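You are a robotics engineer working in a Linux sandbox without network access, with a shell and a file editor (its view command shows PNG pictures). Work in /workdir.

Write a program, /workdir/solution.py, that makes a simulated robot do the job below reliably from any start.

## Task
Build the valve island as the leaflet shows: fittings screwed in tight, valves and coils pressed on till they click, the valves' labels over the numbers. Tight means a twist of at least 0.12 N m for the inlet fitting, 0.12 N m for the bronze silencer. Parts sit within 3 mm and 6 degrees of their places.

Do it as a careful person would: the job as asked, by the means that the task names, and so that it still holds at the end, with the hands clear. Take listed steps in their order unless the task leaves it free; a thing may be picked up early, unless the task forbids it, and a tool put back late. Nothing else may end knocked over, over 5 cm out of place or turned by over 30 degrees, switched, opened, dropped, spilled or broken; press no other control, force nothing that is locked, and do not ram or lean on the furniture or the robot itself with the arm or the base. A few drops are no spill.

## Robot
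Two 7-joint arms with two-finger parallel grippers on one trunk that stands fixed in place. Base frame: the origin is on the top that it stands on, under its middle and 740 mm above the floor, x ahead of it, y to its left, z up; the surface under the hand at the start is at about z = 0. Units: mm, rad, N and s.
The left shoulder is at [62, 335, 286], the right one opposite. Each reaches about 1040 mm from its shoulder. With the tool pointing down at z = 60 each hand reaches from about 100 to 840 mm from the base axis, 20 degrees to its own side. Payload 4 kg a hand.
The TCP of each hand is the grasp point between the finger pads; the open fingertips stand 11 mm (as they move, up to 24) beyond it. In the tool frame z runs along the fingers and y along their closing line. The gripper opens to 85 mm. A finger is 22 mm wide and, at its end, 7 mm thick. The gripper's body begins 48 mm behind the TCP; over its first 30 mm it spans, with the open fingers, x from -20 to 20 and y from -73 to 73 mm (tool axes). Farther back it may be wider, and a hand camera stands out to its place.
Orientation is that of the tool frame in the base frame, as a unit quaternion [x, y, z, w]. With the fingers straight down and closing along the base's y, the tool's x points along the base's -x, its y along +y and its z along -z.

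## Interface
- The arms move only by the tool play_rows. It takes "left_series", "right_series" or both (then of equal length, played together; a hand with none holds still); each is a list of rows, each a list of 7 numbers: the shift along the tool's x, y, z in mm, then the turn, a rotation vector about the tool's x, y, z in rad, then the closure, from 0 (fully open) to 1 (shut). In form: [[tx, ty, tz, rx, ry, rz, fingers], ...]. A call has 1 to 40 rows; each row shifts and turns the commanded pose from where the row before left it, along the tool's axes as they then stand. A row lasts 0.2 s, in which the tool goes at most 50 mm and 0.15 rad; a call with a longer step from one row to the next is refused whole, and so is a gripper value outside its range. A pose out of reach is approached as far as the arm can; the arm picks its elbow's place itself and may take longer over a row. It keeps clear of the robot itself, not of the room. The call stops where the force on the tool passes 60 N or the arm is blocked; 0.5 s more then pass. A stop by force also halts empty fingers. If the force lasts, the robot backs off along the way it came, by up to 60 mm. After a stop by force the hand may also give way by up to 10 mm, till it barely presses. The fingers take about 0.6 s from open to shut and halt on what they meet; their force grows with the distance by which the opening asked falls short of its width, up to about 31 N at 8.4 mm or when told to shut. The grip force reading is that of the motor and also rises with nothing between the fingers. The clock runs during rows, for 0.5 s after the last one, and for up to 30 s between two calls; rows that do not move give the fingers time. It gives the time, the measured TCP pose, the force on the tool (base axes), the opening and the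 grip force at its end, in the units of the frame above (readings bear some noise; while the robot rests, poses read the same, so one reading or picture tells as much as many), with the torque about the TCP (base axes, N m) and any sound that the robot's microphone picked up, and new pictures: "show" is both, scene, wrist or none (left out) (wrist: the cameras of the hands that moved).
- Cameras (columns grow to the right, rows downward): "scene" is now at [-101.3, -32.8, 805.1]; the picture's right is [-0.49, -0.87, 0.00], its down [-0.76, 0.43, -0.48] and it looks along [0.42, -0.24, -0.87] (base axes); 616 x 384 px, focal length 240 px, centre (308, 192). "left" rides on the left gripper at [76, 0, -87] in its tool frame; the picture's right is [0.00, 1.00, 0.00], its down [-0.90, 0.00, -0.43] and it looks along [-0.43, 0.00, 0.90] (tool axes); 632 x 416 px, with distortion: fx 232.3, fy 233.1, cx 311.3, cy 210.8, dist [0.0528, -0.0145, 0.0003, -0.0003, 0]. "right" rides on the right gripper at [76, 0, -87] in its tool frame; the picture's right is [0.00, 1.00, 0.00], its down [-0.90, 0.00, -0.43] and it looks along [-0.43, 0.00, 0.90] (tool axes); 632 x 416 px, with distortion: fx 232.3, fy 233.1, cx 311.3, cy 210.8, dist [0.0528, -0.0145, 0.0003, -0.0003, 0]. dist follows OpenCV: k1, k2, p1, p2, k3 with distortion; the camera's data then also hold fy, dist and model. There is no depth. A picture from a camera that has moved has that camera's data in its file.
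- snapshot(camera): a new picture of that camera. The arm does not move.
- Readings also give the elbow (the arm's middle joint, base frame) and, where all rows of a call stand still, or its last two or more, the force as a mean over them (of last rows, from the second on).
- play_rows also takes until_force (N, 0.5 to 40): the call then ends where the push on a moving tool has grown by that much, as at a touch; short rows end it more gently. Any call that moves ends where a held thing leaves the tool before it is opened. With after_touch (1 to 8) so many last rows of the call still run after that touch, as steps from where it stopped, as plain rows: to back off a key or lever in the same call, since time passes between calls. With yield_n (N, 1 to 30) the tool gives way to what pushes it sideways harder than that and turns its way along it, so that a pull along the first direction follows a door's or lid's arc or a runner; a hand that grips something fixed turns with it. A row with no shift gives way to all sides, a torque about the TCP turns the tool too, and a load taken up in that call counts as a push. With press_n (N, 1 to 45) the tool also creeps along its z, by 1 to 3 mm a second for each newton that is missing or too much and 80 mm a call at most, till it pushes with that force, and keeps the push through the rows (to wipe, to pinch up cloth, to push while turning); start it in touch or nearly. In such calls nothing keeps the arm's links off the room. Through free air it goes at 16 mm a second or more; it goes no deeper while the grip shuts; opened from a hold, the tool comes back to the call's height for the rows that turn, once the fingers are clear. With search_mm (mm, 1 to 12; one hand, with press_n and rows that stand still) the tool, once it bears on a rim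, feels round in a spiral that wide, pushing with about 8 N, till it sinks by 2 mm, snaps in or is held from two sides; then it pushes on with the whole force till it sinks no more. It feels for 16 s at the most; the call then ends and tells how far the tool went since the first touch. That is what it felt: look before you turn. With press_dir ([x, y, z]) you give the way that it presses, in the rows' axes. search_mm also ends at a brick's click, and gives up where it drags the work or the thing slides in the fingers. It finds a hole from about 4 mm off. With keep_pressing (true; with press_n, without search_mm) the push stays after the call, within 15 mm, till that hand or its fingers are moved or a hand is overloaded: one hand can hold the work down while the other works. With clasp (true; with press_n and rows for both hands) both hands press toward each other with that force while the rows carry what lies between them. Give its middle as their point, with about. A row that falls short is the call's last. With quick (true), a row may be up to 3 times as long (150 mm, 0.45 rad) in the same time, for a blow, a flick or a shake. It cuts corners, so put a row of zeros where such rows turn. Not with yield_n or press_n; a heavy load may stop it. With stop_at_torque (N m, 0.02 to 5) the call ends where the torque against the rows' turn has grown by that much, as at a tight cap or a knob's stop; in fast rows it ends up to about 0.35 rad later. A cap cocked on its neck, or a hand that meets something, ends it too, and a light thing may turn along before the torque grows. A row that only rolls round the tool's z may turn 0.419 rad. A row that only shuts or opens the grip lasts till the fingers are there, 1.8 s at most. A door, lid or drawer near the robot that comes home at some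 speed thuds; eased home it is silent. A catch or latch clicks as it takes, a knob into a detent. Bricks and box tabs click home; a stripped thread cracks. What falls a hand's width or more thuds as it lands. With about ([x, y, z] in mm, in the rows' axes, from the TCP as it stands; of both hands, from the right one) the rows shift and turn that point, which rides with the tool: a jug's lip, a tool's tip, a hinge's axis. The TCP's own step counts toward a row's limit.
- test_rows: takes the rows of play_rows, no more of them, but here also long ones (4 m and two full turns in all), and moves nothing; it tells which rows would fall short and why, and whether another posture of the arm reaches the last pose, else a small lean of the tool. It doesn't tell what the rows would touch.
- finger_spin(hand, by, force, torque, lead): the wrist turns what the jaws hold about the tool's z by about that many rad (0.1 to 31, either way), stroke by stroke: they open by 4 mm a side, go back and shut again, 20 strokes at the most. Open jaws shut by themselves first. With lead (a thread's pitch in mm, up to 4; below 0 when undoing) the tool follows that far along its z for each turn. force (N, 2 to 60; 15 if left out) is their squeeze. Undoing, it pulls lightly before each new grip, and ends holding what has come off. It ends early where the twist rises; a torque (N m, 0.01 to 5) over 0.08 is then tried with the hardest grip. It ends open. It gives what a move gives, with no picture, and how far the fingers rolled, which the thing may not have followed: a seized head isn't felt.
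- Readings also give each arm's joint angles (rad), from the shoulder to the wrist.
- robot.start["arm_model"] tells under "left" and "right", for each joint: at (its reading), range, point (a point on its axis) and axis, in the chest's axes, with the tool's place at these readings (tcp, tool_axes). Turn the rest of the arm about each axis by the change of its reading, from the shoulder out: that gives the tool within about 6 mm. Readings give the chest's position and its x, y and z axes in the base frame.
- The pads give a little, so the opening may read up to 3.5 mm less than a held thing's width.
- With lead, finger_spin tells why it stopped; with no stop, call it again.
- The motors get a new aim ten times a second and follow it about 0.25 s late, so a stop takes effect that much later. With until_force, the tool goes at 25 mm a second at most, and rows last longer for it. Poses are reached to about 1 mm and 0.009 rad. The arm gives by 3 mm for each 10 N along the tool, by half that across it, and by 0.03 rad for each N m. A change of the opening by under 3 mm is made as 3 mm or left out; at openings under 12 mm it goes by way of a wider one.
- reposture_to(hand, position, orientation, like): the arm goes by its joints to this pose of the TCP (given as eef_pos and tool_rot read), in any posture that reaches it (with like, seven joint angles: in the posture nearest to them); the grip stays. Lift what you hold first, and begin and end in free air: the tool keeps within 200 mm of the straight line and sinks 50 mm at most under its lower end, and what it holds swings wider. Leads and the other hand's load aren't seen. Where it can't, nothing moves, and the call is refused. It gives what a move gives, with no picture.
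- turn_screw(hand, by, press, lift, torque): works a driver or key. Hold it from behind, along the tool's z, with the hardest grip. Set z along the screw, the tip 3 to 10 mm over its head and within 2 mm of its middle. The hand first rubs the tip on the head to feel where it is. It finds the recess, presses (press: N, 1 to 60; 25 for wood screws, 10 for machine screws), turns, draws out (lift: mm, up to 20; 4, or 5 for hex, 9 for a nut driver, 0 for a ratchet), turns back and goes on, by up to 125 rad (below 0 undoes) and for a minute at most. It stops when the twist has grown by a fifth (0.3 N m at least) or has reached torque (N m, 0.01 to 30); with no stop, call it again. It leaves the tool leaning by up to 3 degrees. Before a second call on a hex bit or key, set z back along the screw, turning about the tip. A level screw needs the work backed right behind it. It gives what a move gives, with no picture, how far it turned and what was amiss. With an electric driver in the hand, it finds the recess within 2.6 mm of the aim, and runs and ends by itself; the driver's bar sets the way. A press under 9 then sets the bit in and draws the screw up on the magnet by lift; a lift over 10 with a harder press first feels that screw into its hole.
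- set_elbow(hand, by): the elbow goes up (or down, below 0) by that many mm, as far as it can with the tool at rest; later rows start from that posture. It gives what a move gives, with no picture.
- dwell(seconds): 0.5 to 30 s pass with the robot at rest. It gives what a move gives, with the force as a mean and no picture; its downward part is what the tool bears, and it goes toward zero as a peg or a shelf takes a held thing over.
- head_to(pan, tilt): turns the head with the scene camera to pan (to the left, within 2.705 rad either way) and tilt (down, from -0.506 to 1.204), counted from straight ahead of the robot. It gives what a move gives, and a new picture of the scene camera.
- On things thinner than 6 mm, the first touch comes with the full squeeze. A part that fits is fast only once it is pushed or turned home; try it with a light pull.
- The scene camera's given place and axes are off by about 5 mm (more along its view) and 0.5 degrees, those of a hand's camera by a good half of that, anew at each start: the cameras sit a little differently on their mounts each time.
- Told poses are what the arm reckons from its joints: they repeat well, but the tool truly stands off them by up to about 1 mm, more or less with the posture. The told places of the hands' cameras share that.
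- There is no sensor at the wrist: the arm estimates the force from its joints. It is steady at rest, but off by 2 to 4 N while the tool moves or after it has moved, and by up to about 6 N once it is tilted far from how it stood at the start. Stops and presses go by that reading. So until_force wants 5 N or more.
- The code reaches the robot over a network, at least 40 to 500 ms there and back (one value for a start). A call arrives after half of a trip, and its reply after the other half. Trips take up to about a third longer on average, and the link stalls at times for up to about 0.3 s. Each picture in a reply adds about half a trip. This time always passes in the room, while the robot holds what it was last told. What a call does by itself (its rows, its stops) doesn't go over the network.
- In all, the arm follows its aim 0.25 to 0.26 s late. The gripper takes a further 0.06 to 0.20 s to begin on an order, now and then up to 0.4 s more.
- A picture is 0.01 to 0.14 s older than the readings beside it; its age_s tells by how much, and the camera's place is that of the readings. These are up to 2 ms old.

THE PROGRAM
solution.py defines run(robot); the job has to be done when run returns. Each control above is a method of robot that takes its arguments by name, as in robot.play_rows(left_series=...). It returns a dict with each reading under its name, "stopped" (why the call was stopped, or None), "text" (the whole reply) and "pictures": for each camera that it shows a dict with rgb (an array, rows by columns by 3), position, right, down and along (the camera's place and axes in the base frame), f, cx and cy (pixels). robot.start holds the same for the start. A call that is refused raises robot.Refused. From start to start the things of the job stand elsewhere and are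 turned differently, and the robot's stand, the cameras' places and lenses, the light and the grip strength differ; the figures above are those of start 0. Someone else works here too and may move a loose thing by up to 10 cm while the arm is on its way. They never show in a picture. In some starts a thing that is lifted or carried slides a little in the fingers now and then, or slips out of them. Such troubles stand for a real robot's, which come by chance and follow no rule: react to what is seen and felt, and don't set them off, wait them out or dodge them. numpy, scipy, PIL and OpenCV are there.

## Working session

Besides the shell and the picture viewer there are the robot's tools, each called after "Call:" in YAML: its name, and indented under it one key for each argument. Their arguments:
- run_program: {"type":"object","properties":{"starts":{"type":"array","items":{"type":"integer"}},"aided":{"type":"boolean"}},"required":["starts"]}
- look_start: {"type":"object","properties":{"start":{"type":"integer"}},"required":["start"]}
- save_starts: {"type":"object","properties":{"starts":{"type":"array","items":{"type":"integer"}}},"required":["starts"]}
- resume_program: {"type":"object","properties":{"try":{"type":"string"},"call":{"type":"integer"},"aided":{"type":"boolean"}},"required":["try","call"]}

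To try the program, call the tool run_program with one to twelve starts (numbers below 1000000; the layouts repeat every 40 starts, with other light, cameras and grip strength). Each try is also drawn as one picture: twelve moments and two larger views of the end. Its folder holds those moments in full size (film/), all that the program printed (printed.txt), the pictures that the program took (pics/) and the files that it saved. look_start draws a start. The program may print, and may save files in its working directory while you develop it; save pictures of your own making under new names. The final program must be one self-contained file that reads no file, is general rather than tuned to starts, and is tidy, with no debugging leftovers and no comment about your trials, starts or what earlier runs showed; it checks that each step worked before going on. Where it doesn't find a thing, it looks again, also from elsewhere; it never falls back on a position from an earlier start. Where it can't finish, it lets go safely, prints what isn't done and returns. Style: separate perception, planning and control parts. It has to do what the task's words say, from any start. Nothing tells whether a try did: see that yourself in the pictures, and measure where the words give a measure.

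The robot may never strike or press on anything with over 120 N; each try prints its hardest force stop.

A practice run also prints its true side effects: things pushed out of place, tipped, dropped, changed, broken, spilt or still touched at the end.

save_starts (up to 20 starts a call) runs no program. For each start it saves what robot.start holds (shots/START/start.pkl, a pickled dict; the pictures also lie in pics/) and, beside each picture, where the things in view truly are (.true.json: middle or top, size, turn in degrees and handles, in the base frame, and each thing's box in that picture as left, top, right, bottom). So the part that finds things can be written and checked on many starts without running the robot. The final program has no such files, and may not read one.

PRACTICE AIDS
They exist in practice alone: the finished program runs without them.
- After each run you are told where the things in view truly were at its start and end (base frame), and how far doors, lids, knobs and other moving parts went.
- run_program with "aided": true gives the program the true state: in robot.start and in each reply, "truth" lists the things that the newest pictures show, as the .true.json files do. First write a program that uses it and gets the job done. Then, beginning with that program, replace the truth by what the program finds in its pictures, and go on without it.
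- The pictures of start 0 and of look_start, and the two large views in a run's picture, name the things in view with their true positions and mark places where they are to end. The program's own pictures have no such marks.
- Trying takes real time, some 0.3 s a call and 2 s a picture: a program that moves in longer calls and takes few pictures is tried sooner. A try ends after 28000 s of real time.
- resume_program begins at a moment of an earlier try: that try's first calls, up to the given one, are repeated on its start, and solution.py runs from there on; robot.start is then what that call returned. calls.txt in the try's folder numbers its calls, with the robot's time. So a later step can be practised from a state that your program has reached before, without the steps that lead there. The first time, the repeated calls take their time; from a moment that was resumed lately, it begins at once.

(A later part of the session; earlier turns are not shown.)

Call:
run_program:
  starts: [6002,6503,6506,120,124,134,48,49,50,51,56,68]
  aided: true

```text
start 6002: the program ran to its end; ended at 2628 s after 954 calls; force stops 0; side effects: none; picture: runs/027_start6002/film.png
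truly, at the start (base frame, mm): red valve middle [362.0, 125.0, 10.0], turned 76.0 degrees; white valve middle [259.0, 302.0, 10.0], turned 31.0 degrees; blue valve middle [116.0, 163.0, 10.0], turned -143.0 degrees; yellow valve middle [437.0, -82.0, 10.0], turned 128.0 degrees; green valve middle [113.0, 20.0, 10.0], turned -115.0 degrees; orange valve middle [444.0, 343.0, 10.0], turned 109.0 degrees; solenoid coil middle [334.0, 22.0, 11.0], turned 132.0 degrees; solenoid coil middle [355.0, -427.0, 11.0], turned 22.0 degrees; solenoid coil middle [125.0, -86.0, 11.0], turned -147.0 degrees; solenoid coil middle [437.0, 25.0, 11.0], turned -41.0 degrees; solenoid coil middle [171.0, -88.0, 11.0], turned -62.0 degrees; solenoid coil middle [526.0, -331.0, 11.0], turned -1.0 degrees; solenoid coil middle [192.0, -37.0, 11.0], turned 72.0 degrees; solenoid coil middle [260.0, -252.0, 11.0], turned -168.0 degrees; solenoid coil middle [368.0, -217.0, 11.0], turned -68.0 degrees; inlet fitting middle [214.0, -317.0, 12.0], turned -62.0 degrees
truly, at the end (base frame, mm): red valve middle [265.0, 66.0, 54.0], turned -90.0 degrees; white valve middle [266.0, -2.0, 40.0], turned 52.0 degrees; blue valve middle [418.0, 165.0, 24.0], turned -90.0 degrees; yellow valve middle [265.0, -49.0, 54.0], turned -90.0 degrees; green valve middle [113.0, 20.0, 10.0], turned -115.0 degrees; orange valve middle [444.0, 343.0, 10.0], turned 109.0 degrees; solenoid coil middle [334.0, 22.0, 11.0], turned 132.0 degrees; solenoid coil middle [355.0, -427.0, 11.0], turned 22.0 degrees; solenoid coil middle [97.0, -154.0, 11.0], turned -116.0 degrees; solenoid coil middle [366.0, -15.0, 11.0], turned -170.0 degrees; solenoid coil middle [353.0, -154.0, 11.0], turned -61.0 degrees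; solenoid coil middle [539.0, -452.0, 11.0], turned -5.0 degrees; solenoid coil middle [167.0, -255.0, 11.0], turned 41.0 degrees; solenoid coil middle [16.0, -136.0, 11.0], turned -173.0 degrees; solenoid coil middle [368.0, -217.0, 11.0], turned -68.0 degrees; inlet fitting middle [265.0, 113.0, 40.0], turned 119.0 degrees
Gave up silencer 2 too many setbacks with the silencer 2
Gave up white valve at station 2 not found
Gave up blue valve at station 3 too many setbacks with the blue valve at station 3

start 6503: the program ran to its end; ended at 1875 s after 768 calls; force stops 0; side effects: none; picture: runs/027_start6503/film.png
truly, at the start (base frame, mm): red valve middle [387.0, 134.0, 10.0], turned 119.0 degrees; white valve middle [161.0, 432.0, 10.0], turned 26.0 degrees; blue valve middle [138.0, 77.0, 10.0], turned 148.0 degrees; yellow valve middle [550.0, 261.0, 10.0], turned 64.0 degrees; green valve middle [299.0, 410.0, 10.0], turned -26.0 degrees; orange valve middle [167.0, 182.0, 10.0], turned 134.0 degrees; solenoid coil middle [110.0, -45.0, 11.0], turned -78.0 degrees; solenoid coil middle [395.0, 42.0, 11.0], turned 42.0 degrees; solenoid coil middle [325.0, -66.0, 11.0], turned -71.0 degrees; solenoid coil middle [273.0, -471.0, 11.0], turned -25.0 degrees; solenoid coil middle [186.0, -149.0, 11.0], turned -120.0 degrees; solenoid coil middle [357.0, -328.0, 11.0], turned -5.0 degrees; solenoid coil middle [482.0, -260.0, 11.0], turned 144.0 degrees; solenoid coil middle [338.0, -285.0, 11.0], turned -94.0 degrees; solenoid coil middle [444.0, -416.0, 11.0], turned 14.0 degrees; inlet fitting middle [375.0, -18.0, 12.0], turned 85.0 degrees
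truly, at the end (base frame, mm): red valve middle [265.0, 115.0, 54.0], turned -90.0 degrees; white valve middle [265.0, 77.0, 54.0], turned -90.0 degrees; blue valve middle [45.0, 166.0, 24.0], turned -30.0 degrees; yellow valve middle [248.0, -20.0, 54.0], turned -89.0 degrees; green valve middle [299.0, 410.0, 10.0], turned -26.0 degrees; orange valve middle [257.0, -49.0, 50.0], turned -88.0 degrees; solenoid coil middle [473.0, 178.0, 10.0], turned -63.0 degrees; solenoid coil middle [352.0, 194.0, 10.0], turned -98.0 degrees; solenoid coil middle [292.0, 77.0, 67.0], turned -71.0 degrees; solenoid coil middle [273.0, -471.0, 11.0], turned -25.0 degrees; solenoid coil middle [238.0, 115.0, 67.0], turned -29.0 degrees; solenoid coil middle [357.0, -328.0, 11.0], turned -5.0 degrees; solenoid coil middle [482.0, -260.0, 11.0], turned 144.0 degrees; solenoid coil middle [292.0, 115.0, 67.0], turned -3.0 degrees; solenoid coil middle [444.0, -416.0, 11.0], turned 14.0 degrees; inlet fitting middle [430.0, -212.0, 23.0], turned -70.0 degrees
Gave up blue valve at station 3 too many setbacks with the blue valve at station 3
Gave up yellow valve at station 4 too many setbacks with the yellow valve at station 4
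Gave up green valve at station 5 too many setbacks with the green valve at station 5
Gave up orange valve at station 6 not found

start 6506: the program ran to its end; ended at 1985 s after 664 calls; force stops 0; side effects: none; picture: runs/027_start6506/film.png
truly, at the start (base frame, mm): red valve middle [392.0, 318.0, 10.0], turned -81.0 degrees; white valve middle [332.0, 150.0, 10.0], turned 94.0 degrees; blue valve middle [379.0, 51.0, 10.0], turned 72.0 degrees; yellow valve middle [186.0, 441.0, 10.0], turned -158.0 degrees; green valve middle [459.0, 440.0, 10.0], turned 30.0 degrees; orange valve middle [53.0, 217.0, 10.0], turned -111.0 degrees; solenoid coil middle [350.0, -171.0, 11.0], turned -26.0 degrees; solenoid coil middle [96.0, 88.0, 11.0], turned -143.0 degrees; solenoid coil middle [127.0, -198.0, 11.0], turned 43.0 degrees; solenoid coil middle [335.0, -336.0, 11.0], turned -57.0 degrees; solenoid coil middle [261.0, -102.0, 11.0], turned 74.0 degrees; solenoid coil middle [518.0, -331.0, 11.0], turned -173.0 degrees; solenoid coil middle [458.0, -38.0, 11.0], turned -105.0 degrees; solenoid coil middle [500.0, -110.0, 11.0], turned -4.0 degrees; solenoid coil middle [370.0, -27.0, 11.0], turned -119.0 degrees; inlet fitting middle [406.0, 136.0, 12.0], turned -175.0 degrees
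truly, at the end (base frame, mm): red valve middle [265.0, 215.0, 54.0], turned -90.0 degrees; white valve middle [343.0, 123.0, 26.0], turned -178.0 degrees; blue valve middle [252.0, 120.0, 54.0], turned -87.0 degrees; yellow valve middle [186.0, 441.0, 10.0], turned -158.0 degrees; green valve middle [459.0, 440.0, 10.0], turned 30.0 degrees; orange valve middle [265.0, 25.0, 54.0], turned -90.0 degrees; solenoid coil middle [13.0, -85.0, 10.0], turned 58.0 degrees; solenoid coil middle [339.0, 192.0, 10.0], turned 142.0 degrees; solenoid coil middle [238.0, 25.0, 67.0], turned 44.0 degrees; solenoid coil middle [335.0, -336.0, 11.0], turned -57.0 degrees; solenoid coil middle [292.0, 215.0, 67.0], turned 104.0 degrees; solenoid coil middle [518.0, -331.0, 11.0], turned -173.0 degrees; solenoid coil middle [238.0, 215.0, 67.0], turned 44.0 degrees; solenoid coil middle [292.0, 25.0, 67.0], turned 25.0 degrees; solenoid coil middle [264.0, 247.0, 40.0], turned -171.0 degrees; inlet fitting middle [387.0, 261.0, 12.0], turned -78.0 degrees
Gave up white valve at station 2 not found
Gave up blue valve at station 3 not found
Gave up yellow valve at station 4 too many setbacks with the yellow valve at station 4
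Gave up green valve at station 5 too many setbacks with the green valve at station 5

start 120: the program ran to its end; ended at 1879 s after 685 calls; force stops 0; side effects: none; picture: runs/027_start120/film.png
truly, at the start (base frame, mm): red valve middle [501.0, -64.0, 10.0], turned -147.0 degrees; white valve middle [145.0, 79.0, 10.0], turned -86.0 degrees; blue valve middle [165.0, -275.0, 10.0], turned 119.0 degrees; yellow valve middle [362.0, -161.0, 10.0], turned -89.0 degrees; green valve middle [280.0, 12.0, 10.0], turned -117.0 degrees; orange valve middle [110.0, -154.0, 10.0], turned -80.0 degrees; solenoid coil middle [450.0, -368.0, 11.0], turned -94.0 degrees; solenoid coil middle [314.0, -587.0, 11.0], turned 12.0 degrees; solenoid coil middle [553.0, -751.0, 11.0], turned -2.0 degrees; solenoid coil middle [433.0, -424.0, 11.0], turned -157.0 degrees; solenoid coil middle [523.0, -666.0, 11.0], turned 146.0 degrees; solenoid coil middle [413.0, -321.0, 11.0], turned 65.0 degrees; inlet fitting middle [462.0, -485.0, 12.0], turned 109.0 degrees; bronze silencer middle [336.0, -368.0, 11.0], turned -51.0 degrees; bronze silencer middle [350.0, -414.0, 11.0], turned 130.0 degrees; valve island leaflet middle [623.0, -406.0, 133.0], turned -94.0 degrees
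truly, at the end (base frame, mm): red valve middle [265.0, -235.0, 54.0], turned -90.0 degrees; white valve middle [265.0, -273.0, 54.0], turned -90.0 degrees; blue valve middle [265.0, -311.0, 54.0], turned -90.0 degrees; yellow valve middle [265.0, -349.0, 54.0], turned -91.0 degrees; green valve middle [265.0, -387.0, 54.0], turned -90.0 degrees; orange valve middle [265.0, -425.0, 54.0], turned -90.0 degrees; solenoid coil middle [238.0, -311.0, 67.0], turned -141.0 degrees; solenoid coil middle [292.0, -273.0, 67.0], turned -154.0 degrees; solenoid coil middle [292.0, -349.0, 67.0], turned -175.0 degrees; solenoid coil middle [292.0, -387.0, 67.0], turned 12.0 degrees; solenoid coil middle [238.0, -425.0, 67.0], turned 149.0 degrees; solenoid coil middle [292.0, -311.0, 67.0], turned 172.0 degrees; solenoid coil middle [292.0, -425.0, 67.0], turned -155.0 degrees; solenoid coil middle [238.0, -235.0, 67.0], turned 34.0 degrees; solenoid coil middle [292.0, -235.0, 67.0], turned -137.0 degrees; inlet fitting middle [265.0, -187.0, 40.0], turned -58.0 degrees
The valve island is built.

start 124: the program ran to its end; ended at 1836 s after 744 calls; force stops 0; side effects: none; picture: runs/027_start124/film.png
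truly, at the start (base frame, mm): red valve middle [273.0, 244.0, 24.0], turned -178.0 degrees; white valve middle [84.0, 217.0, 10.0], turned -107.0 degrees; blue valve middle [364.0, 223.0, 10.0], turned 138.0 degrees; yellow valve middle [221.0, 394.0, 10.0], turned -147.0 degrees; green valve middle [266.0, 547.0, 10.0], turned -15.0 degrees; orange valve middle [497.0, 434.0, 10.0], turned -127.0 degrees; solenoid coil middle [229.0, -256.0, 11.0], turned 177.0 degrees; solenoid coil middle [328.0, 83.0, 11.0], turned 133.0 degrees; solenoid coil middle [137.0, -90.0, 11.0], turned 131.0 degrees; solenoid coil middle [142.0, 94.0, 11.0], turned -85.0 degrees; solenoid coil middle [289.0, -299.0, 11.0], turned -177.0 degrees; solenoid coil middle [413.0, 112.0, 11.0], turned 143.0 degrees; solenoid coil middle [258.0, -34.0, 11.0], turned -20.0 degrees; solenoid coil middle [30.0, -164.0, 11.0], turned 157.0 degrees; solenoid coil middle [555.0, -99.0, 11.0], turned 95.0 degrees; inlet fitting middle [-33.0, 89.0, 12.0], turned -9.0 degrees
truly, at the end (base frame, mm): red valve middle [215.0, 265.0, 54.0], turned -90.0 degrees; white valve middle [215.0, 227.0, 54.0], turned -90.0 degrees; blue valve middle [215.0, 189.0, 54.0], turned -90.0 degrees; yellow valve middle [215.0, 151.0, 54.0], turned -90.0 degrees; green valve middle [215.0, 113.0, 54.0], turned -90.0 degrees; orange valve middle [215.0, 75.0, 54.0], turned -90.0 degrees; solenoid coil middle [242.0, 75.0, 67.0], turned -94.0 degrees; solenoid coil middle [242.0, 265.0, 67.0], turned 104.0 degrees; solenoid coil middle [188.0, 189.0, 67.0], turned 69.0 degrees; solenoid coil middle [188.0, 265.0, 67.0], turned -115.0 degrees; solenoid coil middle [188.0, 75.0, 67.0], turned -178.0 degrees;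 solenoid coil middle [242.0, 227.0, 67.0], turned -157.0 degrees; solenoid coil middle [242.0, 189.0, 67.0], turned -50.0 degrees; solenoid coil middle [242.0, 151.0, 67.0], turned 37.0 degrees; solenoid coil middle [242.0, 113.0, 67.0], turned 123.0 degrees; inlet fitting middle [215.0, 313.0, 40.0], turned 154.0 degrees
The valve island is built.

start 134: the program ran to its end; ended at 2101 s after 757 calls; force stops 0; side effects: none; picture: runs/027_start134/film.png
truly, at the start (base frame, mm): red valve middle [243.0, 315.0, 10.0], turned 69.0 degrees; white valve middle [60.0, 154.0, 10.0], turned 135.0 degrees; blue valve middle [464.0, 399.0, 10.0], turned -173.0 degrees; yellow valve middle [369.0, 58.0, 10.0], turned 147.0 degrees; green valve middle [385.0, 245.0, 10.0], turned 85.0 degrees; orange valve middle [351.0, 357.0, 10.0], turned 42.0 degrees; solenoid coil middle [44.0, -96.0, 11.0], turned 110.0 degrees; solenoid coil middle [320.0, -249.0, 11.0], turned -129.0 degrees; solenoid coil middle [270.0, -341.0, 11.0], turned 40.0 degrees; solenoid coil middle [273.0, -165.0, 11.0], turned -70.0 degrees; solenoid coil middle [525.0, -397.0, 11.0], turned -135.0 degrees; solenoid coil middle [290.0, -443.0, 11.0], turned -107.0 degrees; solenoid coil middle [238.0, -386.0, 11.0], turned 32.0 degrees; solenoid coil middle [77.0, 35.0, 11.0], turned 110.0 degrees; solenoid coil middle [244.0, -284.0, 11.0], turned 74.0 degrees; inlet fitting middle [183.0, -264.0, 12.0], turned 150.0 degrees
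truly, at the end (base frame, mm): red valve middle [215.0, 65.0, 54.0], turned -90.0 degrees; white valve middle [215.0, 27.0, 54.0], turned -90.0 degrees; blue valve middle [215.0, -11.0, 54.0], turned -90.0 degrees; yellow valve middle [215.0, -49.0, 54.0], turned -90.0 degrees; green valve middle [215.0, -87.0, 54.0], turned -90.0 degrees; orange valve middle [215.0, -125.0, 54.0], turned -90.0 degrees; solenoid coil middle [242.0, 27.0, 67.0], turned 139.0 degrees; solenoid coil middle [242.0, -11.0, 67.0], turned -99.0 degrees; solenoid coil middle [242.0, -49.0, 67.0], turned -21.0 degrees; solenoid coil middle [242.0, 65.0, 67.0], turned -9.0 degrees; solenoid coil middle [188.0, -125.0, 67.0], turned 165.0 degrees; solenoid coil middle [242.0, -125.0, 67.0], turned -137.0 degrees; solenoid coil middle [242.0, -87.0, 67.0], turned 1.0 degrees; solenoid coil middle [188.0, 65.0, 67.0], turned 170.0 degrees; solenoid coil middle [188.0, -11.0, 67.0], turned 44.0 degrees; inlet fitting middle [215.0, 113.0, 40.0], turned -94.0 degrees
The valve island is built.

start 48: the program ran to its end; ended at 1746 s after 739 calls; force stops 0; side effects: none; picture: runs/027_start48/film.png
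truly, at the start (base frame, mm): red valve middle [438.0, 106.0, 10.0], turned 161.0 degrees; white valve middle [297.0, 468.0, 10.0], turned 93.0 degrees; blue valve middle [162.0, 251.0, 10.0], turned -117.0 degrees; yellow valve middle [441.0, 236.0, 10.0], turned 56.0 degrees; green valve middle [292.0, 294.0, 10.0], turned 8.0 degrees; orange valve middle [505.0, 365.0, 10.0], turned 150.0 degrees; solenoid coil middle [195.0, -107.0, 11.0], turned 164.0 degrees; solenoid coil middle [261.0, -190.0, 11.0], turned 20.0 degrees; solenoid coil middle [529.0, -261.0, 11.0], turned 34.0 degrees; solenoid coil middle [199.0, 97.0, 11.0], turned 92.0 degrees; solenoid coil middle [62.0, -120.0, 11.0], turned -46.0 degrees; solenoid coil middle [329.0, -312.0, 11.0], turned 5.0 degrees; solenoid coil middle [153.0, 18.0, 11.0], turned 160.0 degrees; solenoid coil middle [374.0, -181.0, 11.0], turned 31.0 degrees; solenoid coil middle [439.0, -94.0, 11.0], turned -139.0 degrees; inlet fitting middle [376.0, -286.0, 12.0], turned 151.0 degrees
truly, at the end (base frame, mm): red valve middle [265.0, 165.0, 54.0], turned -90.0 degrees; white valve middle [265.0, 127.0, 54.0], turned -90.0 degrees; blue valve middle [265.0, 90.0, 54.0], turned -90.0 degrees; yellow valve middle [265.0, 51.0, 54.0], turned -90.0 degrees; green valve middle [265.0, 13.0, 54.0], turned -90.0 degrees; orange valve middle [265.0, -25.0, 54.0], turned -90.0 degrees; solenoid coil middle [292.0, 165.0, 67.0], turned -166.0 degrees; solenoid coil middle [292.0, 13.0, 67.0], turned 81.0 degrees; solenoid coil middle [238.0, -25.0, 67.0], turned 95.0 degrees; solenoid coil middle [238.0, 165.0, 67.0], turned 93.0 degrees; solenoid coil middle [292.0, 51.0, 67.0], turned -17.0 degrees; solenoid coil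 middle [292.0, -25.0, 67.0], turned 34.0 degrees; solenoid coil middle [292.0, 127.0, 67.0], turned 94.0 degrees; solenoid coil middle [238.0, 90.0, 67.0], turned 29.0 degrees; solenoid coil middle [292.0, 90.0, 67.0], turned -110.0 degrees; inlet fitting middle [265.0, 213.0, 40.0], turned -88.0 degrees
The valve island is built.

start 49: the program ran to its end; ended at 1660 s after 732 calls; force stops 0; side effects: none; picture: runs/027_start49/film.png
truly, at the start (base frame, mm): red valve middle [323.0, 115.0, 10.0], turned -56.0 degrees; white valve middle [128.0, -80.0, 10.0], turned -49.0 degrees; blue valve middle [526.0, 154.0, 10.0], turned 94.0 degrees; yellow valve middle [418.0, 91.0, 10.0], turned -96.0 degrees; green valve middle [267.0, 270.0, 10.0], turned 49.0 degrees; orange valve middle [117.0, 100.0, 10.0], turned 113.0 degrees; solenoid coil middle [213.0, -504.0, 11.0], turned -72.0 degrees; solenoid coil middle [347.0, -248.0, 11.0], turned -94.0 degrees; solenoid coil middle [203.0, -570.0, 11.0], turned -53.0 degrees; solenoid coil middle [194.0, -299.0, 11.0], turned 45.0 degrees; solenoid coil middle [358.0, -332.0, 11.0], turned 115.0 degrees; solenoid coil middle [123.0, -223.0, 11.0], turned -43.0 degrees; solenoid coil middle [264.0, -461.0, 11.0], turned 6.0 degrees; solenoid coil middle [412.0, -205.0, 11.0], turned -72.0 degrees; inlet fitting middle [409.0, -78.0, 12.0], turned 11.0 degrees; bronze silencer middle [539.0, -461.0, 11.0], turned -56.0 degrees
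truly, at the end (base frame, mm): red valve middle [265.0, -35.0, 54.0], turned -90.0 degrees; white valve middle [265.0, -73.0, 54.0], turned -90.0 degrees; blue valve middle [265.0, -111.0, 54.0], turned -90.0 degrees; yellow valve middle [265.0, -149.0, 54.0], turned -90.0 degrees; green valve middle [265.0, -187.0, 54.0], turned -90.0 degrees; orange valve middle [265.0, -225.0, 54.0], turned -90.0 degrees; solenoid coil middle [292.0, -225.0, 67.0], turned 20.0 degrees; solenoid coil middle [292.0, -35.0, 67.0], turned -63.0 degrees; solenoid coil middle [238.0, -225.0, 67.0], turned 7.0 degrees; solenoid coil middle [292.0, -111.0, 67.0], turned 75.0 degrees; solenoid coil middle [238.0, -111.0, 67.0], turned 85.0 degrees; solenoid coil middle [292.0, -73.0, 67.0], turned -14.0 degrees; solenoid coil middle [292.0, -187.0, 67.0], turned 96.0 degrees; solenoid coil middle [238.0, -35.0, 67.0], turned -42.0 degrees; solenoid coil middle [292.0, -149.0, 67.0], turned -132.0 degrees; inlet fitting middle [265.0, 13.0, 40.0], turned 98.0 degrees
The valve island is built.

start 50: the program ran to its end; ended at 1644 s after 716 calls; force stops 0; side effects: none; picture: runs/027_start50/film.png
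truly, at the start (base frame, mm): red valve middle [400.0, 96.0, 10.0], turned -81.0 degrees; white valve middle [169.0, 352.0, 10.0], turned 128.0 degrees; blue valve middle [287.0, 268.0, 10.0], turned -85.0 degrees; yellow valve middle [120.0, 117.0, 10.0], turned -149.0 degrees; green valve middle [434.0, 327.0, 10.0], turned 144.0 degrees; orange valve middle [533.0, 324.0, 10.0], turned 137.0 degrees; solenoid coil middle [161.0, -241.0, 11.0], turned 167.0 degrees; solenoid coil middle [134.0, -301.0, 11.0], turned -123.0 degrees; solenoid coil middle [296.0, -368.0, 11.0], turned -148.0 degrees; solenoid coil middle [123.0, -81.0, 11.0], turned 23.0 degrees; solenoid coil middle [200.0, -171.0, 11.0], turned -23.0 degrees; solenoid coil middle [324.0, -248.0, 11.0], turned 44.0 degrees; solenoid coil middle [499.0, -377.0, 11.0], turned 115.0 degrees; solenoid coil middle [373.0, -242.0, 11.0], turned 87.0 degrees; inlet fitting middle [67.0, -114.0, 12.0], turned 14.0 degrees; bronze silencer middle [369.0, -79.0, 11.0], turned -11.0 degrees
truly, at the end (base frame, mm): red valve middle [265.0, 65.0, 54.0], turned -90.0 degrees; white valve middle [265.0, 27.0, 54.0], turned -90.0 degrees; blue valve middle [265.0, -11.0, 54.0], turned -90.0 degrees; yellow valve middle [265.0, -49.0, 54.0], turned -90.0 degrees; green valve middle [265.0, -87.0, 54.0], turned -90.0 degrees; orange valve middle [265.0, -125.0, 54.0], turned -90.0 degrees; solenoid coil middle [292.0, 27.0, 67.0], turned -78.0 degrees; solenoid coil middle [292.0, -49.0, 67.0], turned -62.0 degrees; solenoid coil middle [292.0, -87.0, 67.0], turned -176.0 degrees; solenoid coil middle [238.0, 65.0, 67.0], turned 23.0 degrees; solenoid coil middle [292.0, 65.0, 67.0], turned -23.0 degrees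; solenoid coil middle [292.0, -11.0, 67.0], turned 73.0 degrees; solenoid coil middle [292.0, -125.0, 67.0], turned 117.0 degrees; solenoid coil middle [238.0, -11.0, 67.0], turned 118.0 degrees; solenoid coil middle [238.0, -125.0, 67.0], turned -152.0 degrees; inlet fitting middle [265.0, 113.0, 40.0], turned 64.0 degrees
The valve island is built.

start 51: the program ran to its end; ended at 1496 s after 652 calls; force stops 0; side effects: none; picture: runs/027_start51/film.png
truly, at the start (base frame, mm): red valve middle [374.0, 130.0, 10.0], turned 102.0 degrees; white valve middle [171.0, 448.0, 10.0], turned 56.0 degrees; blue valve middle [340.0, 376.0, 10.0], turned -76.0 degrees; yellow valve middle [99.0, 137.0, 10.0], turned -135.0 degrees; green valve middle [450.0, 246.0, 10.0], turned 89.0 degrees; orange valve middle [467.0, 436.0, 10.0], turned -23.0 degrees; solenoid coil middle [373.0, -172.0, 11.0], turned -24.0 degrees; solenoid coil middle [426.0, -16.0, 11.0], turned -150.0 degrees; solenoid coil middle [517.0, -243.0, 11.0], turned 117.0 degrees; solenoid coil middle [448.0, 151.0, 11.0], turned 132.0 degrees; solenoid coil middle [177.0, -9.0, 11.0], turned 28.0 degrees; solenoid coil middle [296.0, -134.0, 11.0], turned -111.0 degrees; solenoid coil middle [150.0, 60.0, 11.0], turned 31.0 degrees; solenoid coil middle [352.0, -26.0, 11.0], turned 78.0 degrees; solenoid coil middle [211.0, -103.0, 11.0], turned 39.0 degrees; inlet fitting middle [488.0, -330.0, 12.0], turned 107.0 degrees
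truly, at the end (base frame, mm): red valve middle [265.0, 215.0, 54.0], turned -90.0 degrees; white valve middle [265.0, 177.0, 54.0], turned -90.0 degrees; blue valve middle [265.0, 139.0, 54.0], turned -90.0 degrees; yellow valve middle [265.0, 101.0, 54.0], turned -90.0 degrees; green valve middle [265.0, 63.0, 54.0], turned -90.0 degrees; orange valve middle [265.0, 25.0, 54.0], turned -90.0 degrees; solenoid coil middle [292.0, 25.0, 67.0], turned -55.0 degrees; solenoid coil middle [238.0, 139.0, 67.0], turned -91.0 degrees; solenoid coil middle [238.0, 25.0, 67.0], turned 58.0 degrees; solenoid coil middle [238.0, 215.0, 67.0], turned -138.0 degrees; solenoid coil middle [292.0, 215.0, 67.0], turned 59.0 degrees; solenoid coil middle [292.0, 63.0, 67.0], turned -112.0 degrees; solenoid coil middle [292.0, 177.0, 67.0], turned 31.0 degrees; solenoid coil middle [292.0, 139.0, 67.0], turned 78.0 degrees; solenoid coil middle [292.0, 101.0, 67.0], turned 69.0 degrees; inlet fitting middle [265.0, 263.0, 40.0], turned 5.0 degrees
The valve island is built.

start 56: the program ran to its end; ended at 526 s after 197 calls; force stops 0; side effects: none; picture: runs/027_start56/film.png
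truly, at the start (base frame, mm): red valve middle [410.0, -32.0, 10.0], turned 94.0 degrees; white valve middle [412.0, 158.0, 10.0], turned 166.0 degrees; blue valve middle [299.0, 294.0, 10.0], turned 99.0 degrees; yellow valve middle [262.0, 111.0, 10.0], turned -23.0 degrees; green valve middle [147.0, 193.0, 10.0], turned 73.0 degrees; orange valve middle [435.0, 262.0, 10.0], turned 98.0 degrees; solenoid coil middle [51.0, -479.0, 11.0], turned -98.0 degrees; solenoid coil middle [375.0, -289.0, 11.0], turned -45.0 degrees; solenoid coil middle [105.0, -153.0, 11.0], turned -152.0 degrees; solenoid coil middle [337.0, -408.0, 11.0], turned -62.0 degrees; solenoid coil middle [548.0, -401.0, 11.0], turned 60.0 degrees; solenoid coil middle [260.0, -417.0, 11.0], turned -180.0 degrees; solenoid coil middle [217.0, -320.0, 11.0], turned -36.0 degrees; solenoid coil middle [194.0, -266.0, 11.0], turned -175.0 degrees; solenoid coil middle [343.0, -135.0, 11.0], turned 125.0 degrees; inlet fitting middle [454.0, -271.0, 12.0], turned 115.0 degrees
truly, at the end (base frame, mm): red valve middle [410.0, -32.0, 10.0], turned 94.0 degrees; white valve middle [412.0, 158.0, 10.0], turned 166.0 degrees; blue valve middle [299.0, 294.0, 10.0], turned 99.0 degrees; yellow valve middle [262.0, 111.0, 10.0], turned -23.0 degrees; green valve middle [147.0, 193.0, 10.0], turned 73.0 degrees; orange valve middle [435.0, 262.0, 10.0], turned 98.0 degrees; solenoid coil middle [51.0, -479.0, 11.0], turned -98.0 degrees; solenoid coil middle [375.0, -289.0, 11.0], turned -45.0 degrees; solenoid coil middle [105.0, -153.0, 11.0], turned -152.0 degrees; solenoid coil middle [337.0, -408.0, 11.0], turned -62.0 degrees; solenoid coil middle [548.0, -401.0, 11.0], turned 60.0 degrees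; solenoid coil middle [260.0, -417.0, 11.0], turned -180.0 degrees; solenoid coil middle [217.0, -320.0, 11.0], turned -36.0 degrees; solenoid coil middle [194.0, -266.0, 11.0], turned -175.0 degrees; solenoid coil middle [343.0, -135.0, 11.0], turned 125.0 degrees; inlet fitting middle [265.0, 13.0, 40.0], turned -27.0 degrees
Gave up: too many setbacks with the silencer 1

start 68: the program ran to its end; ended at 1657 s after 663 calls; force stops 0; side effects: none; picture: runs/027_start68/film.png
truly, at the start (base frame, mm): red valve middle [411.0, 307.0, 10.0], turned 145.0 degrees; white valve middle [165.0, 419.0, 10.0], turned 8.0 degrees; blue valve middle [426.0, 188.0, 10.0], turned 33.0 degrees; yellow valve middle [133.0, 193.0, 10.0], turned -171.0 degrees; green valve middle [498.0, 541.0, 10.0], turned -104.0 degrees; orange valve middle [309.0, 474.0, 10.0], turned -151.0 degrees; solenoid coil middle [120.0, -142.0, 11.0], turned 7.0 degrees; solenoid coil middle [116.0, 108.0, 11.0], turned 22.0 degrees; solenoid coil middle [349.0, 31.0, 11.0], turned 96.0 degrees; solenoid coil middle [295.0, -136.0, 11.0], turned 42.0 degrees; solenoid coil middle [311.0, -312.0, 11.0], turned 50.0 degrees; solenoid coil middle [202.0, -25.0, 11.0], turned 56.0 degrees; solenoid coil middle [418.0, -310.0, 11.0], turned 87.0 degrees; solenoid coil middle [134.0, -243.0, 11.0], turned -123.0 degrees; solenoid coil middle [212.0, -316.0, 11.0], turned 105.0 degrees; inlet fitting middle [135.0, 19.0, 12.0], turned 179.0 degrees
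truly, at the end (base frame, mm): red valve middle [265.0, 215.0, 54.0], turned -90.0 degrees; white valve middle [265.0, 177.0, 54.0], turned -90.0 degrees; blue valve middle [265.0, 139.0, 54.0], turned -90.0 degrees; yellow valve middle [265.0, 101.0, 54.0], turned -90.0 degrees; green valve middle [265.0, 63.0, 54.0], turned -90.0 degrees; orange valve middle [265.0, 25.0, 54.0], turned -90.0 degrees; solenoid coil middle [238.0, 139.0, 67.0], turned 73.0 degrees; solenoid coil middle [238.0, 215.0, 67.0], turned -8.0 degrees; solenoid coil middle [292.0, 215.0, 67.0], turned 96.0 degrees; solenoid coil middle [292.0, 139.0, 67.0], turned 102.0 degrees; solenoid coil middle [292.0, 63.0, 67.0], turned 110.0 degrees; solenoid coil middle [292.0, 177.0, 67.0], turned -4.0 degrees; solenoid coil middle [238.0, 25.0, 67.0], turned 27.0 degrees; solenoid coil middle [292.0, 101.0, 67.0], turned 177.0 degrees; solenoid coil middle [292.0, 25.0, 67.0], turned 102.0 degrees; inlet fitting middle [265.0, 263.0, 40.0], turned -159.0 degrees
The valve island is built.
```

```bash
cd /workdir; for s in 120 124 134 48 49 50 51 68; do echo "=== $s"; grep -n -E "Setback|FALLEN|HEMMED|60 N" runs/027_start$s/log.txt | cut -c1-130; done; n=$(grep -n "Setback" runs/027_start56/log.txt | head -1 | cut -d: -f1); sed -n "$((n-12)),$((n+24))p" runs/027_start56/log.txt | cut -c1-250
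```

```text
=== 120
50:PUT inlet fitting [ 429.  -564.5    4. ] z[0.0, 0.0, 1.0] x-120 tool [ 420.4 -578.7   36.8] z[0.41, 0.71, -0.57] x60 None
99:PUT silencer [ 429.2 -564.4    4. ] z[0.0, 0.0, 1.0] x-120 tool [ 420.9 -579.1   36.4] z[0.41, 0.71, -0.57] x60 None
170:PUT silencer [ 430.  -563.9    4. ] z[0.0, 0.0, 1.0] x-120 tool [ 421.1 -578.8   33.5] z[0.45, 0.78, -0.42] x60 None
220:PUT red valve [375. -25.   0.] z[0.0, 0.0, 1.0] x-150 tool [345.  -25.   54.7] z[0.34, -0.58, -0.74] x-60 None
237:>> Setback: the right hand fell short: stopped in row 4 (right hand): the held thing left the tool; the commanded pose is now 
=== 124
108:PUT inlet fitting [380.  -61.9   4. ] z[0.0, 0.0, 1.0] x120 tool [371.8 -48.   33.3] z[0.45, -0.79, -0.42] x-60 None
179:PUT silencer [380.2 -62.    4. ] z[0.0, 0.0, 1.0] x120 tool [371.6 -47.4  33.8] z[0.45, -0.79, -0.42] x-60 None
439:PUT yellow valve [ 69.7 183.5  10. ] z[-0.87, -0.5, 0.0] x120 tool [ 64.9 165.4  27.3] z[-0.35, 0.61, -0.71] x-60 None
588:PUT orange valve [ 259.7 -136.5   10. ] z[-0.87, -0.5, 0.0] x120 tool [ 249.1 -144.2   28.1] z[0.0, -0.0, -1.0] x-60 None
=== 134
39:>> Setback: the inlet fitting wants another grasp
56:PUT inlet fitting [295.  197.7  11.5] z[-0.5, 0.87, 0.0] x-60 tool [291.4 204.   27.9] z[-0.29, 0.5, -0.82] x-60 None
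277:PUT red valve [335. -35.   0.] z[0.0, 0.0, 1.0] x-150 tool [348.5  -6.1  47.8] z[0.45, -0.78, -0.42] x-60 None
347:PUT white valve [215. 245.   0.] z[0.0, 0.0, 1.0] x30 tool [249.  238.9  51.4] z[-0.41, 0.71, -0.57] x-60 None
394:PUT blue valve [215. 245.   0.] z[0.0, 0.0, 1.0] x-150 tool [247.2 242.1  49. ] z[-0.41, 0.71, -0.57] x-60 None
436:>> Setback: the yellow valve wants another grasp
460:PUT yellow valve [215. 245.   0.] z[0.0, 0.0, 1.0] x30 tool [246.4 242.3  50.3] z[-0.41, 0.71, -0.57] x-60 None
605:>> Setback: the coil wants another grasp
621:PUT coil [345.  65.   0.] z[0.0, 0.0, 1.0] x60 tool [350.7  74.9  30.9] z[-0.13, -0.22, -0.97] x60 None
714:>> Setback: the coil wants another grasp
=== 48
56:    FALLEN inlet fitting [265.6 -16.1  45. ] []
61:    FALLEN inlet fitting [265.5 153.9  45. ] []
153:>> Setback: the fingers missed the silencer
193:>> Setback: the left arm did not reach its posture: stopped (left hand): the held thing left the tool; the commanded pose is n
207:>> Setback: the fingers missed the silencer
227:PUT silencer [ 125.1 -157.8   13.9] z[0.5, -0.86, -0.12] x-60 tool [ 119.8 -148.    34.1] z[0.15, -0.27, -0.95] x-60 None
515:PUT yellow valve [385.  65.   0.] z[0.0, 0.0, 1.0] x-30 tool [398.2  35.7  50. ] z[0.45, 0.78, -0.42] x60 None
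565:PUT green valve [425. 245.   0.] z[0.0, 0.0, 1.0] x-30 tool [438.2 215.7  51.3] z[0.41, 0.71, -0.57] x60 None
=== 49
166:PUT silencer [385. -35.   0.] z[0.0, 0.0, 1.0] x120 tool [376.5 -20.2  29.8] z[0.45, -0.78, -0.42] x-60 None
189:>> Setback: the left arm did not reach its posture: stopped (left hand): the held thing left the tool; the commanded pose is n
335:>> Setback: the left hand fell short: stopped in row 1 (left hand): the held thing left the tool; the commanded pose is now th
547:PUT green valve [405.  95.   0.] z[0.0, 0.0, 1.0] x-30 tool [418.9  66.9  50.3] z[0.41, 0.71, -0.57] x60 None
=== 50
45:PUT inlet fitting [ 429.4 -316.6    4. ] z[0.0, 0.0, 1.0] x-60 tool [ 437.6 -330.3   38.7] z[-0.36, 0.61, -0.71] x-60 None
117:PUT silencer [ 429.8 -261.7    4. ] z[0.0, 0.0, 1.0] x120 tool [ 421.5 -247.9   36. ] z[0.41, -0.71, -0.57] x-60 None
435:PUT yellow valve [  65. -175.    0.] z[0.0, 0.0, 1.0] x150 tool [  51.1 -146.    53.4] z[-0.35, -0.61, -0.71] x60 None
513:>> Setback: the right hand fell short: stopped in row 4 (right hand): the held thing left the tool; the commanded pose is now 
=== 51
243:>> Setback: the white valve wants another grasp
254:>> Setback: the fingers missed the white valve
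=== 68
124:PUT silencer [ 430.5 -112.     4. ] z[0.0, 0.0, 1.0] x120 tool [421.7 -97.2  33.4] z[0.45, -0.79, -0.42] x-60 None
193:PUT silencer [ 430.2 -112.     4. ] z[0.0, 0.0, 1.0] x120 tool [420.3 -94.4  46.4] z[0.45, -0.79, -0.42] x-60 None
299:PUT white valve [285. 375.   0.] z[0.0, 0.0, 1.0] x30 tool [317.1 372.4  53.7] z[-0.35, 0.61, -0.71] x-60 None
681:>> Setback: the fingers met something by the coil
  105 337 play r [ 429.4 -362.3   38.9] w 22.8 F [0.3, 1.1, 1.5]
  106 338 play r [ 429.8 -362.6  104.6] w 22.8 F [0.7, 1.3, 0.3]
  107 342 repo r [ 291.1 -272.8  121.7] w 22.8 F [0.7, 1.5, 0.9]
  108 view r [ 334.7 -333.9  204.7] cpu 52
    in hand [-0.6 -0.1 -2.2] tip -0 paint 0.66 edge 0.47 share 0.98
    place off [-0.5 -1.   0. ]
PUT silencer [ 289.3 -273.2   22. ] z[0.05, -0.0, 1.0] x90 tool [ 291.1 -273.6   54.7] z[-0.05, 0.0, -1.0] x-60 silencer 1
  109 344 play r [ 290.9 -273.3  107.5] w 22.8 F [0.5, 1.7, 0.8]
  110 346 play r [ 291.3 -273.5   76.4] w 22.8 F [0.9, 0.2, 0.3]
  111 347 play r [ 290.7 -273.1   61.7] w 22.8 F [0.9, 0.6, 2.5] {'until_force': 7} stopped in row 6 (right hand): the force on the tool changed by as much as was asked; the commanded pose now lies on the row's lin
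  112 348 play r [ 290.7 -273.1   61.7] w 22.8 F [0.6, 0.8, 2.9] {'until_force': 7} stopped in row 2 (right hand): the force on the tool changed by as much as was asked; the commanded pose now lies on the row's lin
  113 355 play r [ 290.4 -273.    61.4] w 22.8 F [-0.1, 0.8, 2.6] {'press_n': 10, 'search_mm': 4} stopped in row 6 (right hand): it sank and bears again, or is held from two sides; the commanded pose is now the measured one {'the right tool went sinc
>> Setback: the silencer did not get down to its place
  114 357 play r [ 289.7 -273.   129. ] w 0.0 F [0.0, 0.3, -0.1] stopped in row 4 (right hand): the held thing left the tool; the commanded pose is now the measured one
  115 358 repo r [ 291.1 -271.8  119.8] w 0.0 F [0.7, 2.4, 2.0]
>> Setback: the silencer has left the fingers
    forget silencer [ 290.  -272.3   98.1]
  116 359 play r [ 291.1 -271.7  119.6] w 16.0 F [0.7, 2.3, 1.9]
  117 view r [ 334.6 -330.7  204.2] cpu 54
SEARCH silencer
  119 364 repo r [ 354.9 -390.1  212.2] w 16.0 F [0.1, 1.8, 1.3]
  120 366 play r [ 355.  -390.1  212.2] w 85.2 F [0.3, 2.0, 1.2]
  121 view r [ 358.3 -462.4  297.6] cpu 56
  122 370 repo r [ 279.1 -302.3  197.5] w 85.2 F [2.3, -1.5, 1.5]
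  123 view r [ 364.9 -348.2  252.8] cpu 57
  124 372 play r [ 278.5 -302.6  287.7] w 85.2 F [0.1, 0.3, 0.4]
  125 375 repo r [392.5 -18.1 289.3] w 85.2 F [-1.3, -0.1, 1.2]
  126 377 repo r [199.3 312.1 250.4] w 85.2 F [0.3, -0.3, -0.5]
  127 378 play r [198.8 311.8 210.6] w 85.2 F [-1.1, 0.1, 1.1]
  128 view r [294.3 260.4 238.3] cpu 57
  129 382 repo r [ 379.5 -278.3  302.1] w 85.2 F [1.1, 2.7, 0.1]
  130 384 play r [ 379.5 -277.5  211.4] w 85.2 F [1.5, 1.2, 2.5]
  131 view r [ 444.6 -310.8  296.2] cpu 58
  132 387 repo r [ 289.5 -352.   197.5] w 85.2 F [0.7, -0.3, 2.0]
  133 view r [ 375.6 -397.7  252.5] cpu 59
  134 389 repo r [ 288.5 -228.1  167.6] w 85.2 F [-1.1, 0.3, 0.9]
  135 view r [ 374.6 -273.6  222.8] cpu 60
```

```bash
cd /workdir && grep -n -E "Setback|FALLEN|TAKE|SEARCH|found" runs/027_start56/log.txt | sed -n '12,40p' | cut -c1-220; grep -h "search_mm" runs/0*/log.txt | sed 's/.*search_mm.: 4} //' | cut -c1-100 | sed 's/row [0-9]*//; s/left\|right//g; s/-\?[0-9.]\+/N/g' | sort | uniq -c; grep -h "search_mm" runs/02*/log.txt | cut -c1-60,230-400 | tail -12
```

```text
135:>> Setback: the silencer has left the fingers
139:SEARCH silencer
159:    FALLEN silencer [ 264.9 -214.2   45. ] [('[ 289.  -272.6   26.7] z[-0.0, -0.07, 1.0] x85', 0.28)]
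160:TAKE silencer [ 289.  -272.6   26.7] z[-0.0, -0.07, 1.0] x85 left tool [ 288.9 -274.9   61.8] z[0.0, 0.07, -1.0] x-30 w 23 16 -> seat [ 289.8 -272.3   22. ] label inf cpu 68
172:>> Setback: the left hand fell short: stopped in row 4 (left hand): the arm was blocked; the commanded pose is now the measured one
175:>> Setback: the left hand fell short: stopped in row 2 (left hand): the arm was blocked; the commanded pose is now the measured one
178:>> Setback: the left hand fell short: stopped in row 2 (left hand): the arm was blocked; the commanded pose is now the measured one
181:>> Setback: the left hand fell short: stopped in row 2 (left hand): the arm was blocked; the commanded pose is now the measured one
184:>> Setback: the left hand fell short: stopped in row 2 (left hand): the arm was blocked; the commanded pose is now the measured one
187:>> Setback: the left arm did not reach its posture: None
190:>> Setback: the left hand fell short: stopped in row 2 (left hand): the arm was blocked; the commanded pose is now the measured one
193:>> Setback: the left hand fell short: stopped in row 2 (left hand): the arm was blocked; the commanded pose is now the measured one
196:>> Setback: the left hand fell short: stopped in row 2 (left hand): the arm was blocked; the commanded pose is now the measured one
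199:>> Setback: the left hand fell short: stopped in row 2 (left hand): the arm was blocked; the commanded pose is now the measured one
202:>> Setback: the left hand fell short: stopped in row 2 (left hand): the arm was blocked; the commanded pose is now the measured one
205:>> Setback: the left arm did not reach its posture: None
208:>> Setback: the left hand fell short: stopped in row 2 (left hand): the arm was blocked; the commanded pose is now the measured one
211:>> Setback: the left hand fell short: stopped in row 2 (left hand): the arm was blocked; the commanded pose is now the measured one
214:>> Setback: the left hand fell short: stopped in row 2 (left hand): the arm was blocked; the commanded pose is now the measured one
217:>> Setback: the left hand fell short: stopped in row 2 (left hand): the arm was blocked; the commanded pose is now the measured one
220:>> Setback: the left hand fell short: stopped in row 2 (left hand): the arm was blocked; the commanded pose is now the measured one
222:  REFUSED left reposture_to was refused: it found no way there; nothing moved [291.4, -276.8, 67.4] [1.18, 1.46, -0.98, 0.05, 0.95, 1.91, -0.2] [290.0, -273.0, 122.0] [1.21, 0.96, 0.0, 0.91, -0.0, 1.26, -0.68]
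223:  REFUSED left reposture_to was refused: it found no way there; nothing moved [291.4, -276.8, 67.4] [1.18, 1.46, -0.98, 0.05, 0.95, 1.91, -0.2] [290.0, -273.0, 162.0] [1.21, 0.93, -0.0, 0.85, -0.0, 1.36, -0.68]
224:  REFUSED left reposture_to was refused: it found no way there; nothing moved [291.4, -276.8, 67.4] [1.18, 1.46, -0.98, 0.05, 0.95, 1.91, -0.2] [290.0, -273.0, 122.0] [1.21, 0.96, 0.0, 0.91, -0.0, 1.26, -0.68]
226:>> Setback: the left arm did not reach its posture: None
229:>> Setback: the left hand fell short: stopped in row 2 (left hand): the arm was blocked; the commanded pose is now the measured one
232:>> Setback: the left arm did not reach its posture: None
235:>> Setback: the silencer has left the fingers
     34 stopped in  ( hand): it sank and bears again, or is held from two sides; the commanded pos
     29 stopped in  ( hand): it sank and bears again, or is held from two sides; the commanded pose
      1 stopped in  ( hand): the force on the tool passed its limit at N N (the readings are from 
     79 {'the  tool went since the first touch': [N, N, N]}
  66 191 play l [ 266.  -286.3   60.7] w 22.6 F [4.0, -2.8, 
  200 685 play r [ 239.2 -572.4   61.7] w 22.9 F [3.3, -1.2, right tool went since the first touch': [-0.1, -0.3, -0.1]}
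  106 351 play r [ 427.4 -248.2   45.1] w 18.5 F [3.9, -1.6,
  163 630 play r [ 241.2 -474.9   65.5] w 22.7 F [-0.9, 1.2, right tool went since the first touch': [-0.2, -0.2, -0.2]}
  91 276 play r [216.  113.   60.5] w 22.8 F [-10.5, -6.2, 9
  113 355 play r [ 290.4 -273.    61.4] w 22.8 F [-0.1, 0.8, right tool went since the first touch': [-0.4, 0.1, -0.3]}
  40 140 play r [ 429.1 -300.5   40.5] w 22.7 F [-1.5, -1.3,
  157 433 play l [ 413.4 -308.3   34.4] w 22.4 F [0.4, -0.4,left tool went since the first touch': [-0.3, 0.9, -6.6]}
  230 730 play l [ 430.1 -246.9   40.1] w 22.4 F [0.9, 1.0, eft tool went since the first touch': [-0.1, 5.2, -8.3]}
  266 808 play l [ 286.5 -167.5   62.4] w 22.4 F [1.7, 1.6, eft tool went since the first touch': [-3.1, 4.9, -1.0]}
  493 1085 play l [ 416.5 -220.5   39.5] w 22.3 F [1.2, 1.0,left tool went since the first touch': [-0.7, 1.0, -6.7]}
  567 1803 play l [297.2 218.   88.9] w 21.1 F [-0.7, 1.8, -eft tool went since the first touch': [-0.3, -0.3, -20.6]}
```

```bash
cd /workdir && for s in 6002 6503 6506; do echo "=== $s"; grep -n -E ">>|FALLEN.*\(|FORCED" runs/027_start$s/log.txt | cut -c1-150 | awk -F: '{k=$0; sub(/^[0-9]*:/,"",k); if (k!=p) print; p=k}'; done
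```

```text
=== 6002
56:>> Setback: the inlet fitting wants another grasp
70:FORCED DROP inlet fitting [-6.2 10.  17.8]
74:>> Setback: the inlet fitting has left the fingers
109:    FALLEN inlet fitting [265.6  53.3  45. ] [('[251.1  97.8  48.6] z[0.55, -0.82, -0.16] x-129', 0.26)]
119:>> Setback: the fingers missed the inlet fitting
134:>> Setback: the inlet fitting is not where it was
167:    FALLEN inlet fitting [265.6  53.3  45. ] [('[257.2 106.   42.8] z[0.95, 0.3, 0.01] x112', 0.41)]
228:>> The inlet fitting is fitted.
296:FORCED DROP silencer 1 [ -2.9 -17.6  24.4]
300:>> Setback: the silencer has left the fingers
336:>> Setback: the silencer does not sit as it was put
411:>> The silencer 1 is fitted.
482:FORCED DROP silencer 2 [-15.2  23.3   6.8]
486:>> Setback: the silencer has left the fingers
546:>> Setback: the coil is not where it was
608:>> Gave up silencer 2 too many setbacks with the silencer 2
651:FORCED DROP red valve at station 1 [ 3.3 -3.5  4.9]
655:>> Setback: the red valve has left the fingers
690:    FALLEN red valve [265.6  53.3  45. ] [('[274.8  45.5  46.9] z[-0.49, -0.86, 0.16] x-29', 0.6)]
741:>> The red valve at station 1 is fitted.
805:FORCED DROP white valve at station 2 [-1.6  8.2 13.5]
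809:>> Setback: the white valve has left the fingers
857:>> Gave up white valve at station 2 not found
921:FORCED DROP blue valve at station 3 [-8.1 -8.3  7.9]
925:>> Setback: the blue valve has left the fingers
948:    FALLEN blue valve [ 265.8 -116.7   45. ] [('[260.1 -31.9  42.2] z[-0.71, -0.7, -0.01] x-45', 0.42)]
993:>> Setback: the blue valve did not get down to its place
1047:>> Gave up blue valve at station 3 too many setbacks with the blue valve at station 3
1123:FORCED DROP yellow valve at station 4 [-19.6  -6.5  18.9]
1127:>> Setback: the yellow valve has left the fingers
1203:>> The yellow valve at station 4 is fitted.
1207:>> Not done: silencer 2, white valve at station 2, blue valve at station 3
=== 6503
72:FORCED DROP red valve at station 1 [14.2 -5.6 17.3]
76:>> Setback: the red valve has left the fingers
93:>> Setback: the red valve wants another grasp
152:>> The red valve at station 1 is fitted.
163:>> Setback: the white valve wants another grasp
209:FORCED DROP white valve at station 2 [19.9 -0.5 11.8]
213:>> Setback: the white valve has left the fingers
292:>> The white valve at station 2 is fitted.
297:>> Setback: the blue valve wants another grasp
335:>> Setback: the right arm did not reach its posture: stopped (right hand): the held thing left the tool; the commanded pose is now the measured on
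410:FORCED DROP blue valve at station 3 [-14.1  -4.8  25.5]
414:>> Setback: the blue valve has left the fingers
439:    FALLEN blue valve [265.7 -65.2  45. ] [('[250.2  30.1  35.9] z[-0.13, -0.9, 0.42] x-6', 0.3)]
451:>> Setback: the right arm did not reach its posture: stopped (right hand): the held thing left the tool; the commanded pose is now the measured on
482:>> Gave up blue valve at station 3 too many setbacks with the blue valve at station 3
528:FORCED DROP yellow valve at station 4 [-17.6 -21.7  16.6]
532:>> Setback: the yellow valve has left the fingers
601:>> Setback: no yellow valve can be brought to its seat
619:>> Gave up yellow valve at station 4 too many setbacks with the yellow valve at station 4
622:>> Setback: no green valve can be brought to its seat
656:>> Gave up green valve at station 5 too many setbacks with the green valve at station 5
728:FORCED DROP orange valve at station 6 [-8.8  0.6  4.1]
732:>> Setback: the orange valve has left the fingers
760:>> Gave up orange valve at station 6 not found
800:>> The rear coil at station 1 is fitted.
814:FORCED DROP front coil at station 1 [41.7  4.   8.6]
818:>> Setback: the coil has left the fingers
852:>> Setback: the coil did not click
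868:>> The front coil at station 1 is fitted.
883:FORCED DROP rear coil at station 2 [15.6  8.9  8.7]
887:>> Setback: the coil has left the fingers
916:>> The rear coil at station 2 is fitted.
919:>> Not done: blue valve at station 3, yellow valve at station 4, green valve at station 5, orange valve at station 6, rear coil at station 3, fron
=== 6506
113:FORCED DROP red valve at station 1 [10.9  4.2  9.1]
117:>> Setback: the red valve has left the fingers
129:>> Setback: the red valve wants another grasp
201:>> The red valve at station 1 is fitted.
260:FORCED DROP white valve at station 2 [  7.7 -11.6   8.9]
264:>> Setback: the white valve has left the fingers
297:>> Gave up white valve at station 2 not found
362:FORCED DROP blue valve at station 3 [ -9.4 -19.9   0.8]
366:>> Setback: the blue valve has left the fingers
381:>> Setback: the blue valve is not where it was
435:>> Gave up blue valve at station 3 not found
441:    FALLEN blue valve [265.3  35.   45. ] [('[257.  133.9  31.4] z[-0.14, -0.66, 0.74] x-4', 0.22)]
445:>> Setback: no yellow valve can be brought to its seat
479:>> Gave up yellow valve at station 4 too many setbacks with the yellow valve at station 4
482:>> Setback: no green valve can be brought to its seat
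516:>> Gave up green valve at station 5 too many setbacks with the green valve at station 5
554:FORCED DROP orange valve at station 6 [15.8  6.2  5.2]
558:>> Setback: the orange valve has left the fingers
618:>> The orange valve at station 6 is fitted.
633:FORCED DROP rear coil at station 1 [-13.3   5.8   8.1]
637:>> Setback: the coil has left the fingers
681:>> The rear coil at station 1 is fitted.
695:FORCED DROP front coil at station 1 [ 5.4  3.2 26.8]
699:>> Setback: the coil has left the fingers
727:>> The front coil at station 1 is fitted.
742:FORCED DROP rear coil at station 6 [-11.6  -3.8  22. ]
746:>> Setback: the coil has left the fingers
774:>> The rear coil at station 6 is fitted.
797:>> The front coil at station 6 is fitted.
801:>> Not done: white valve at station 2, blue valve at station 3, yellow valve at station 4, green valve at station 5, rear coil at station 2, rear 
```

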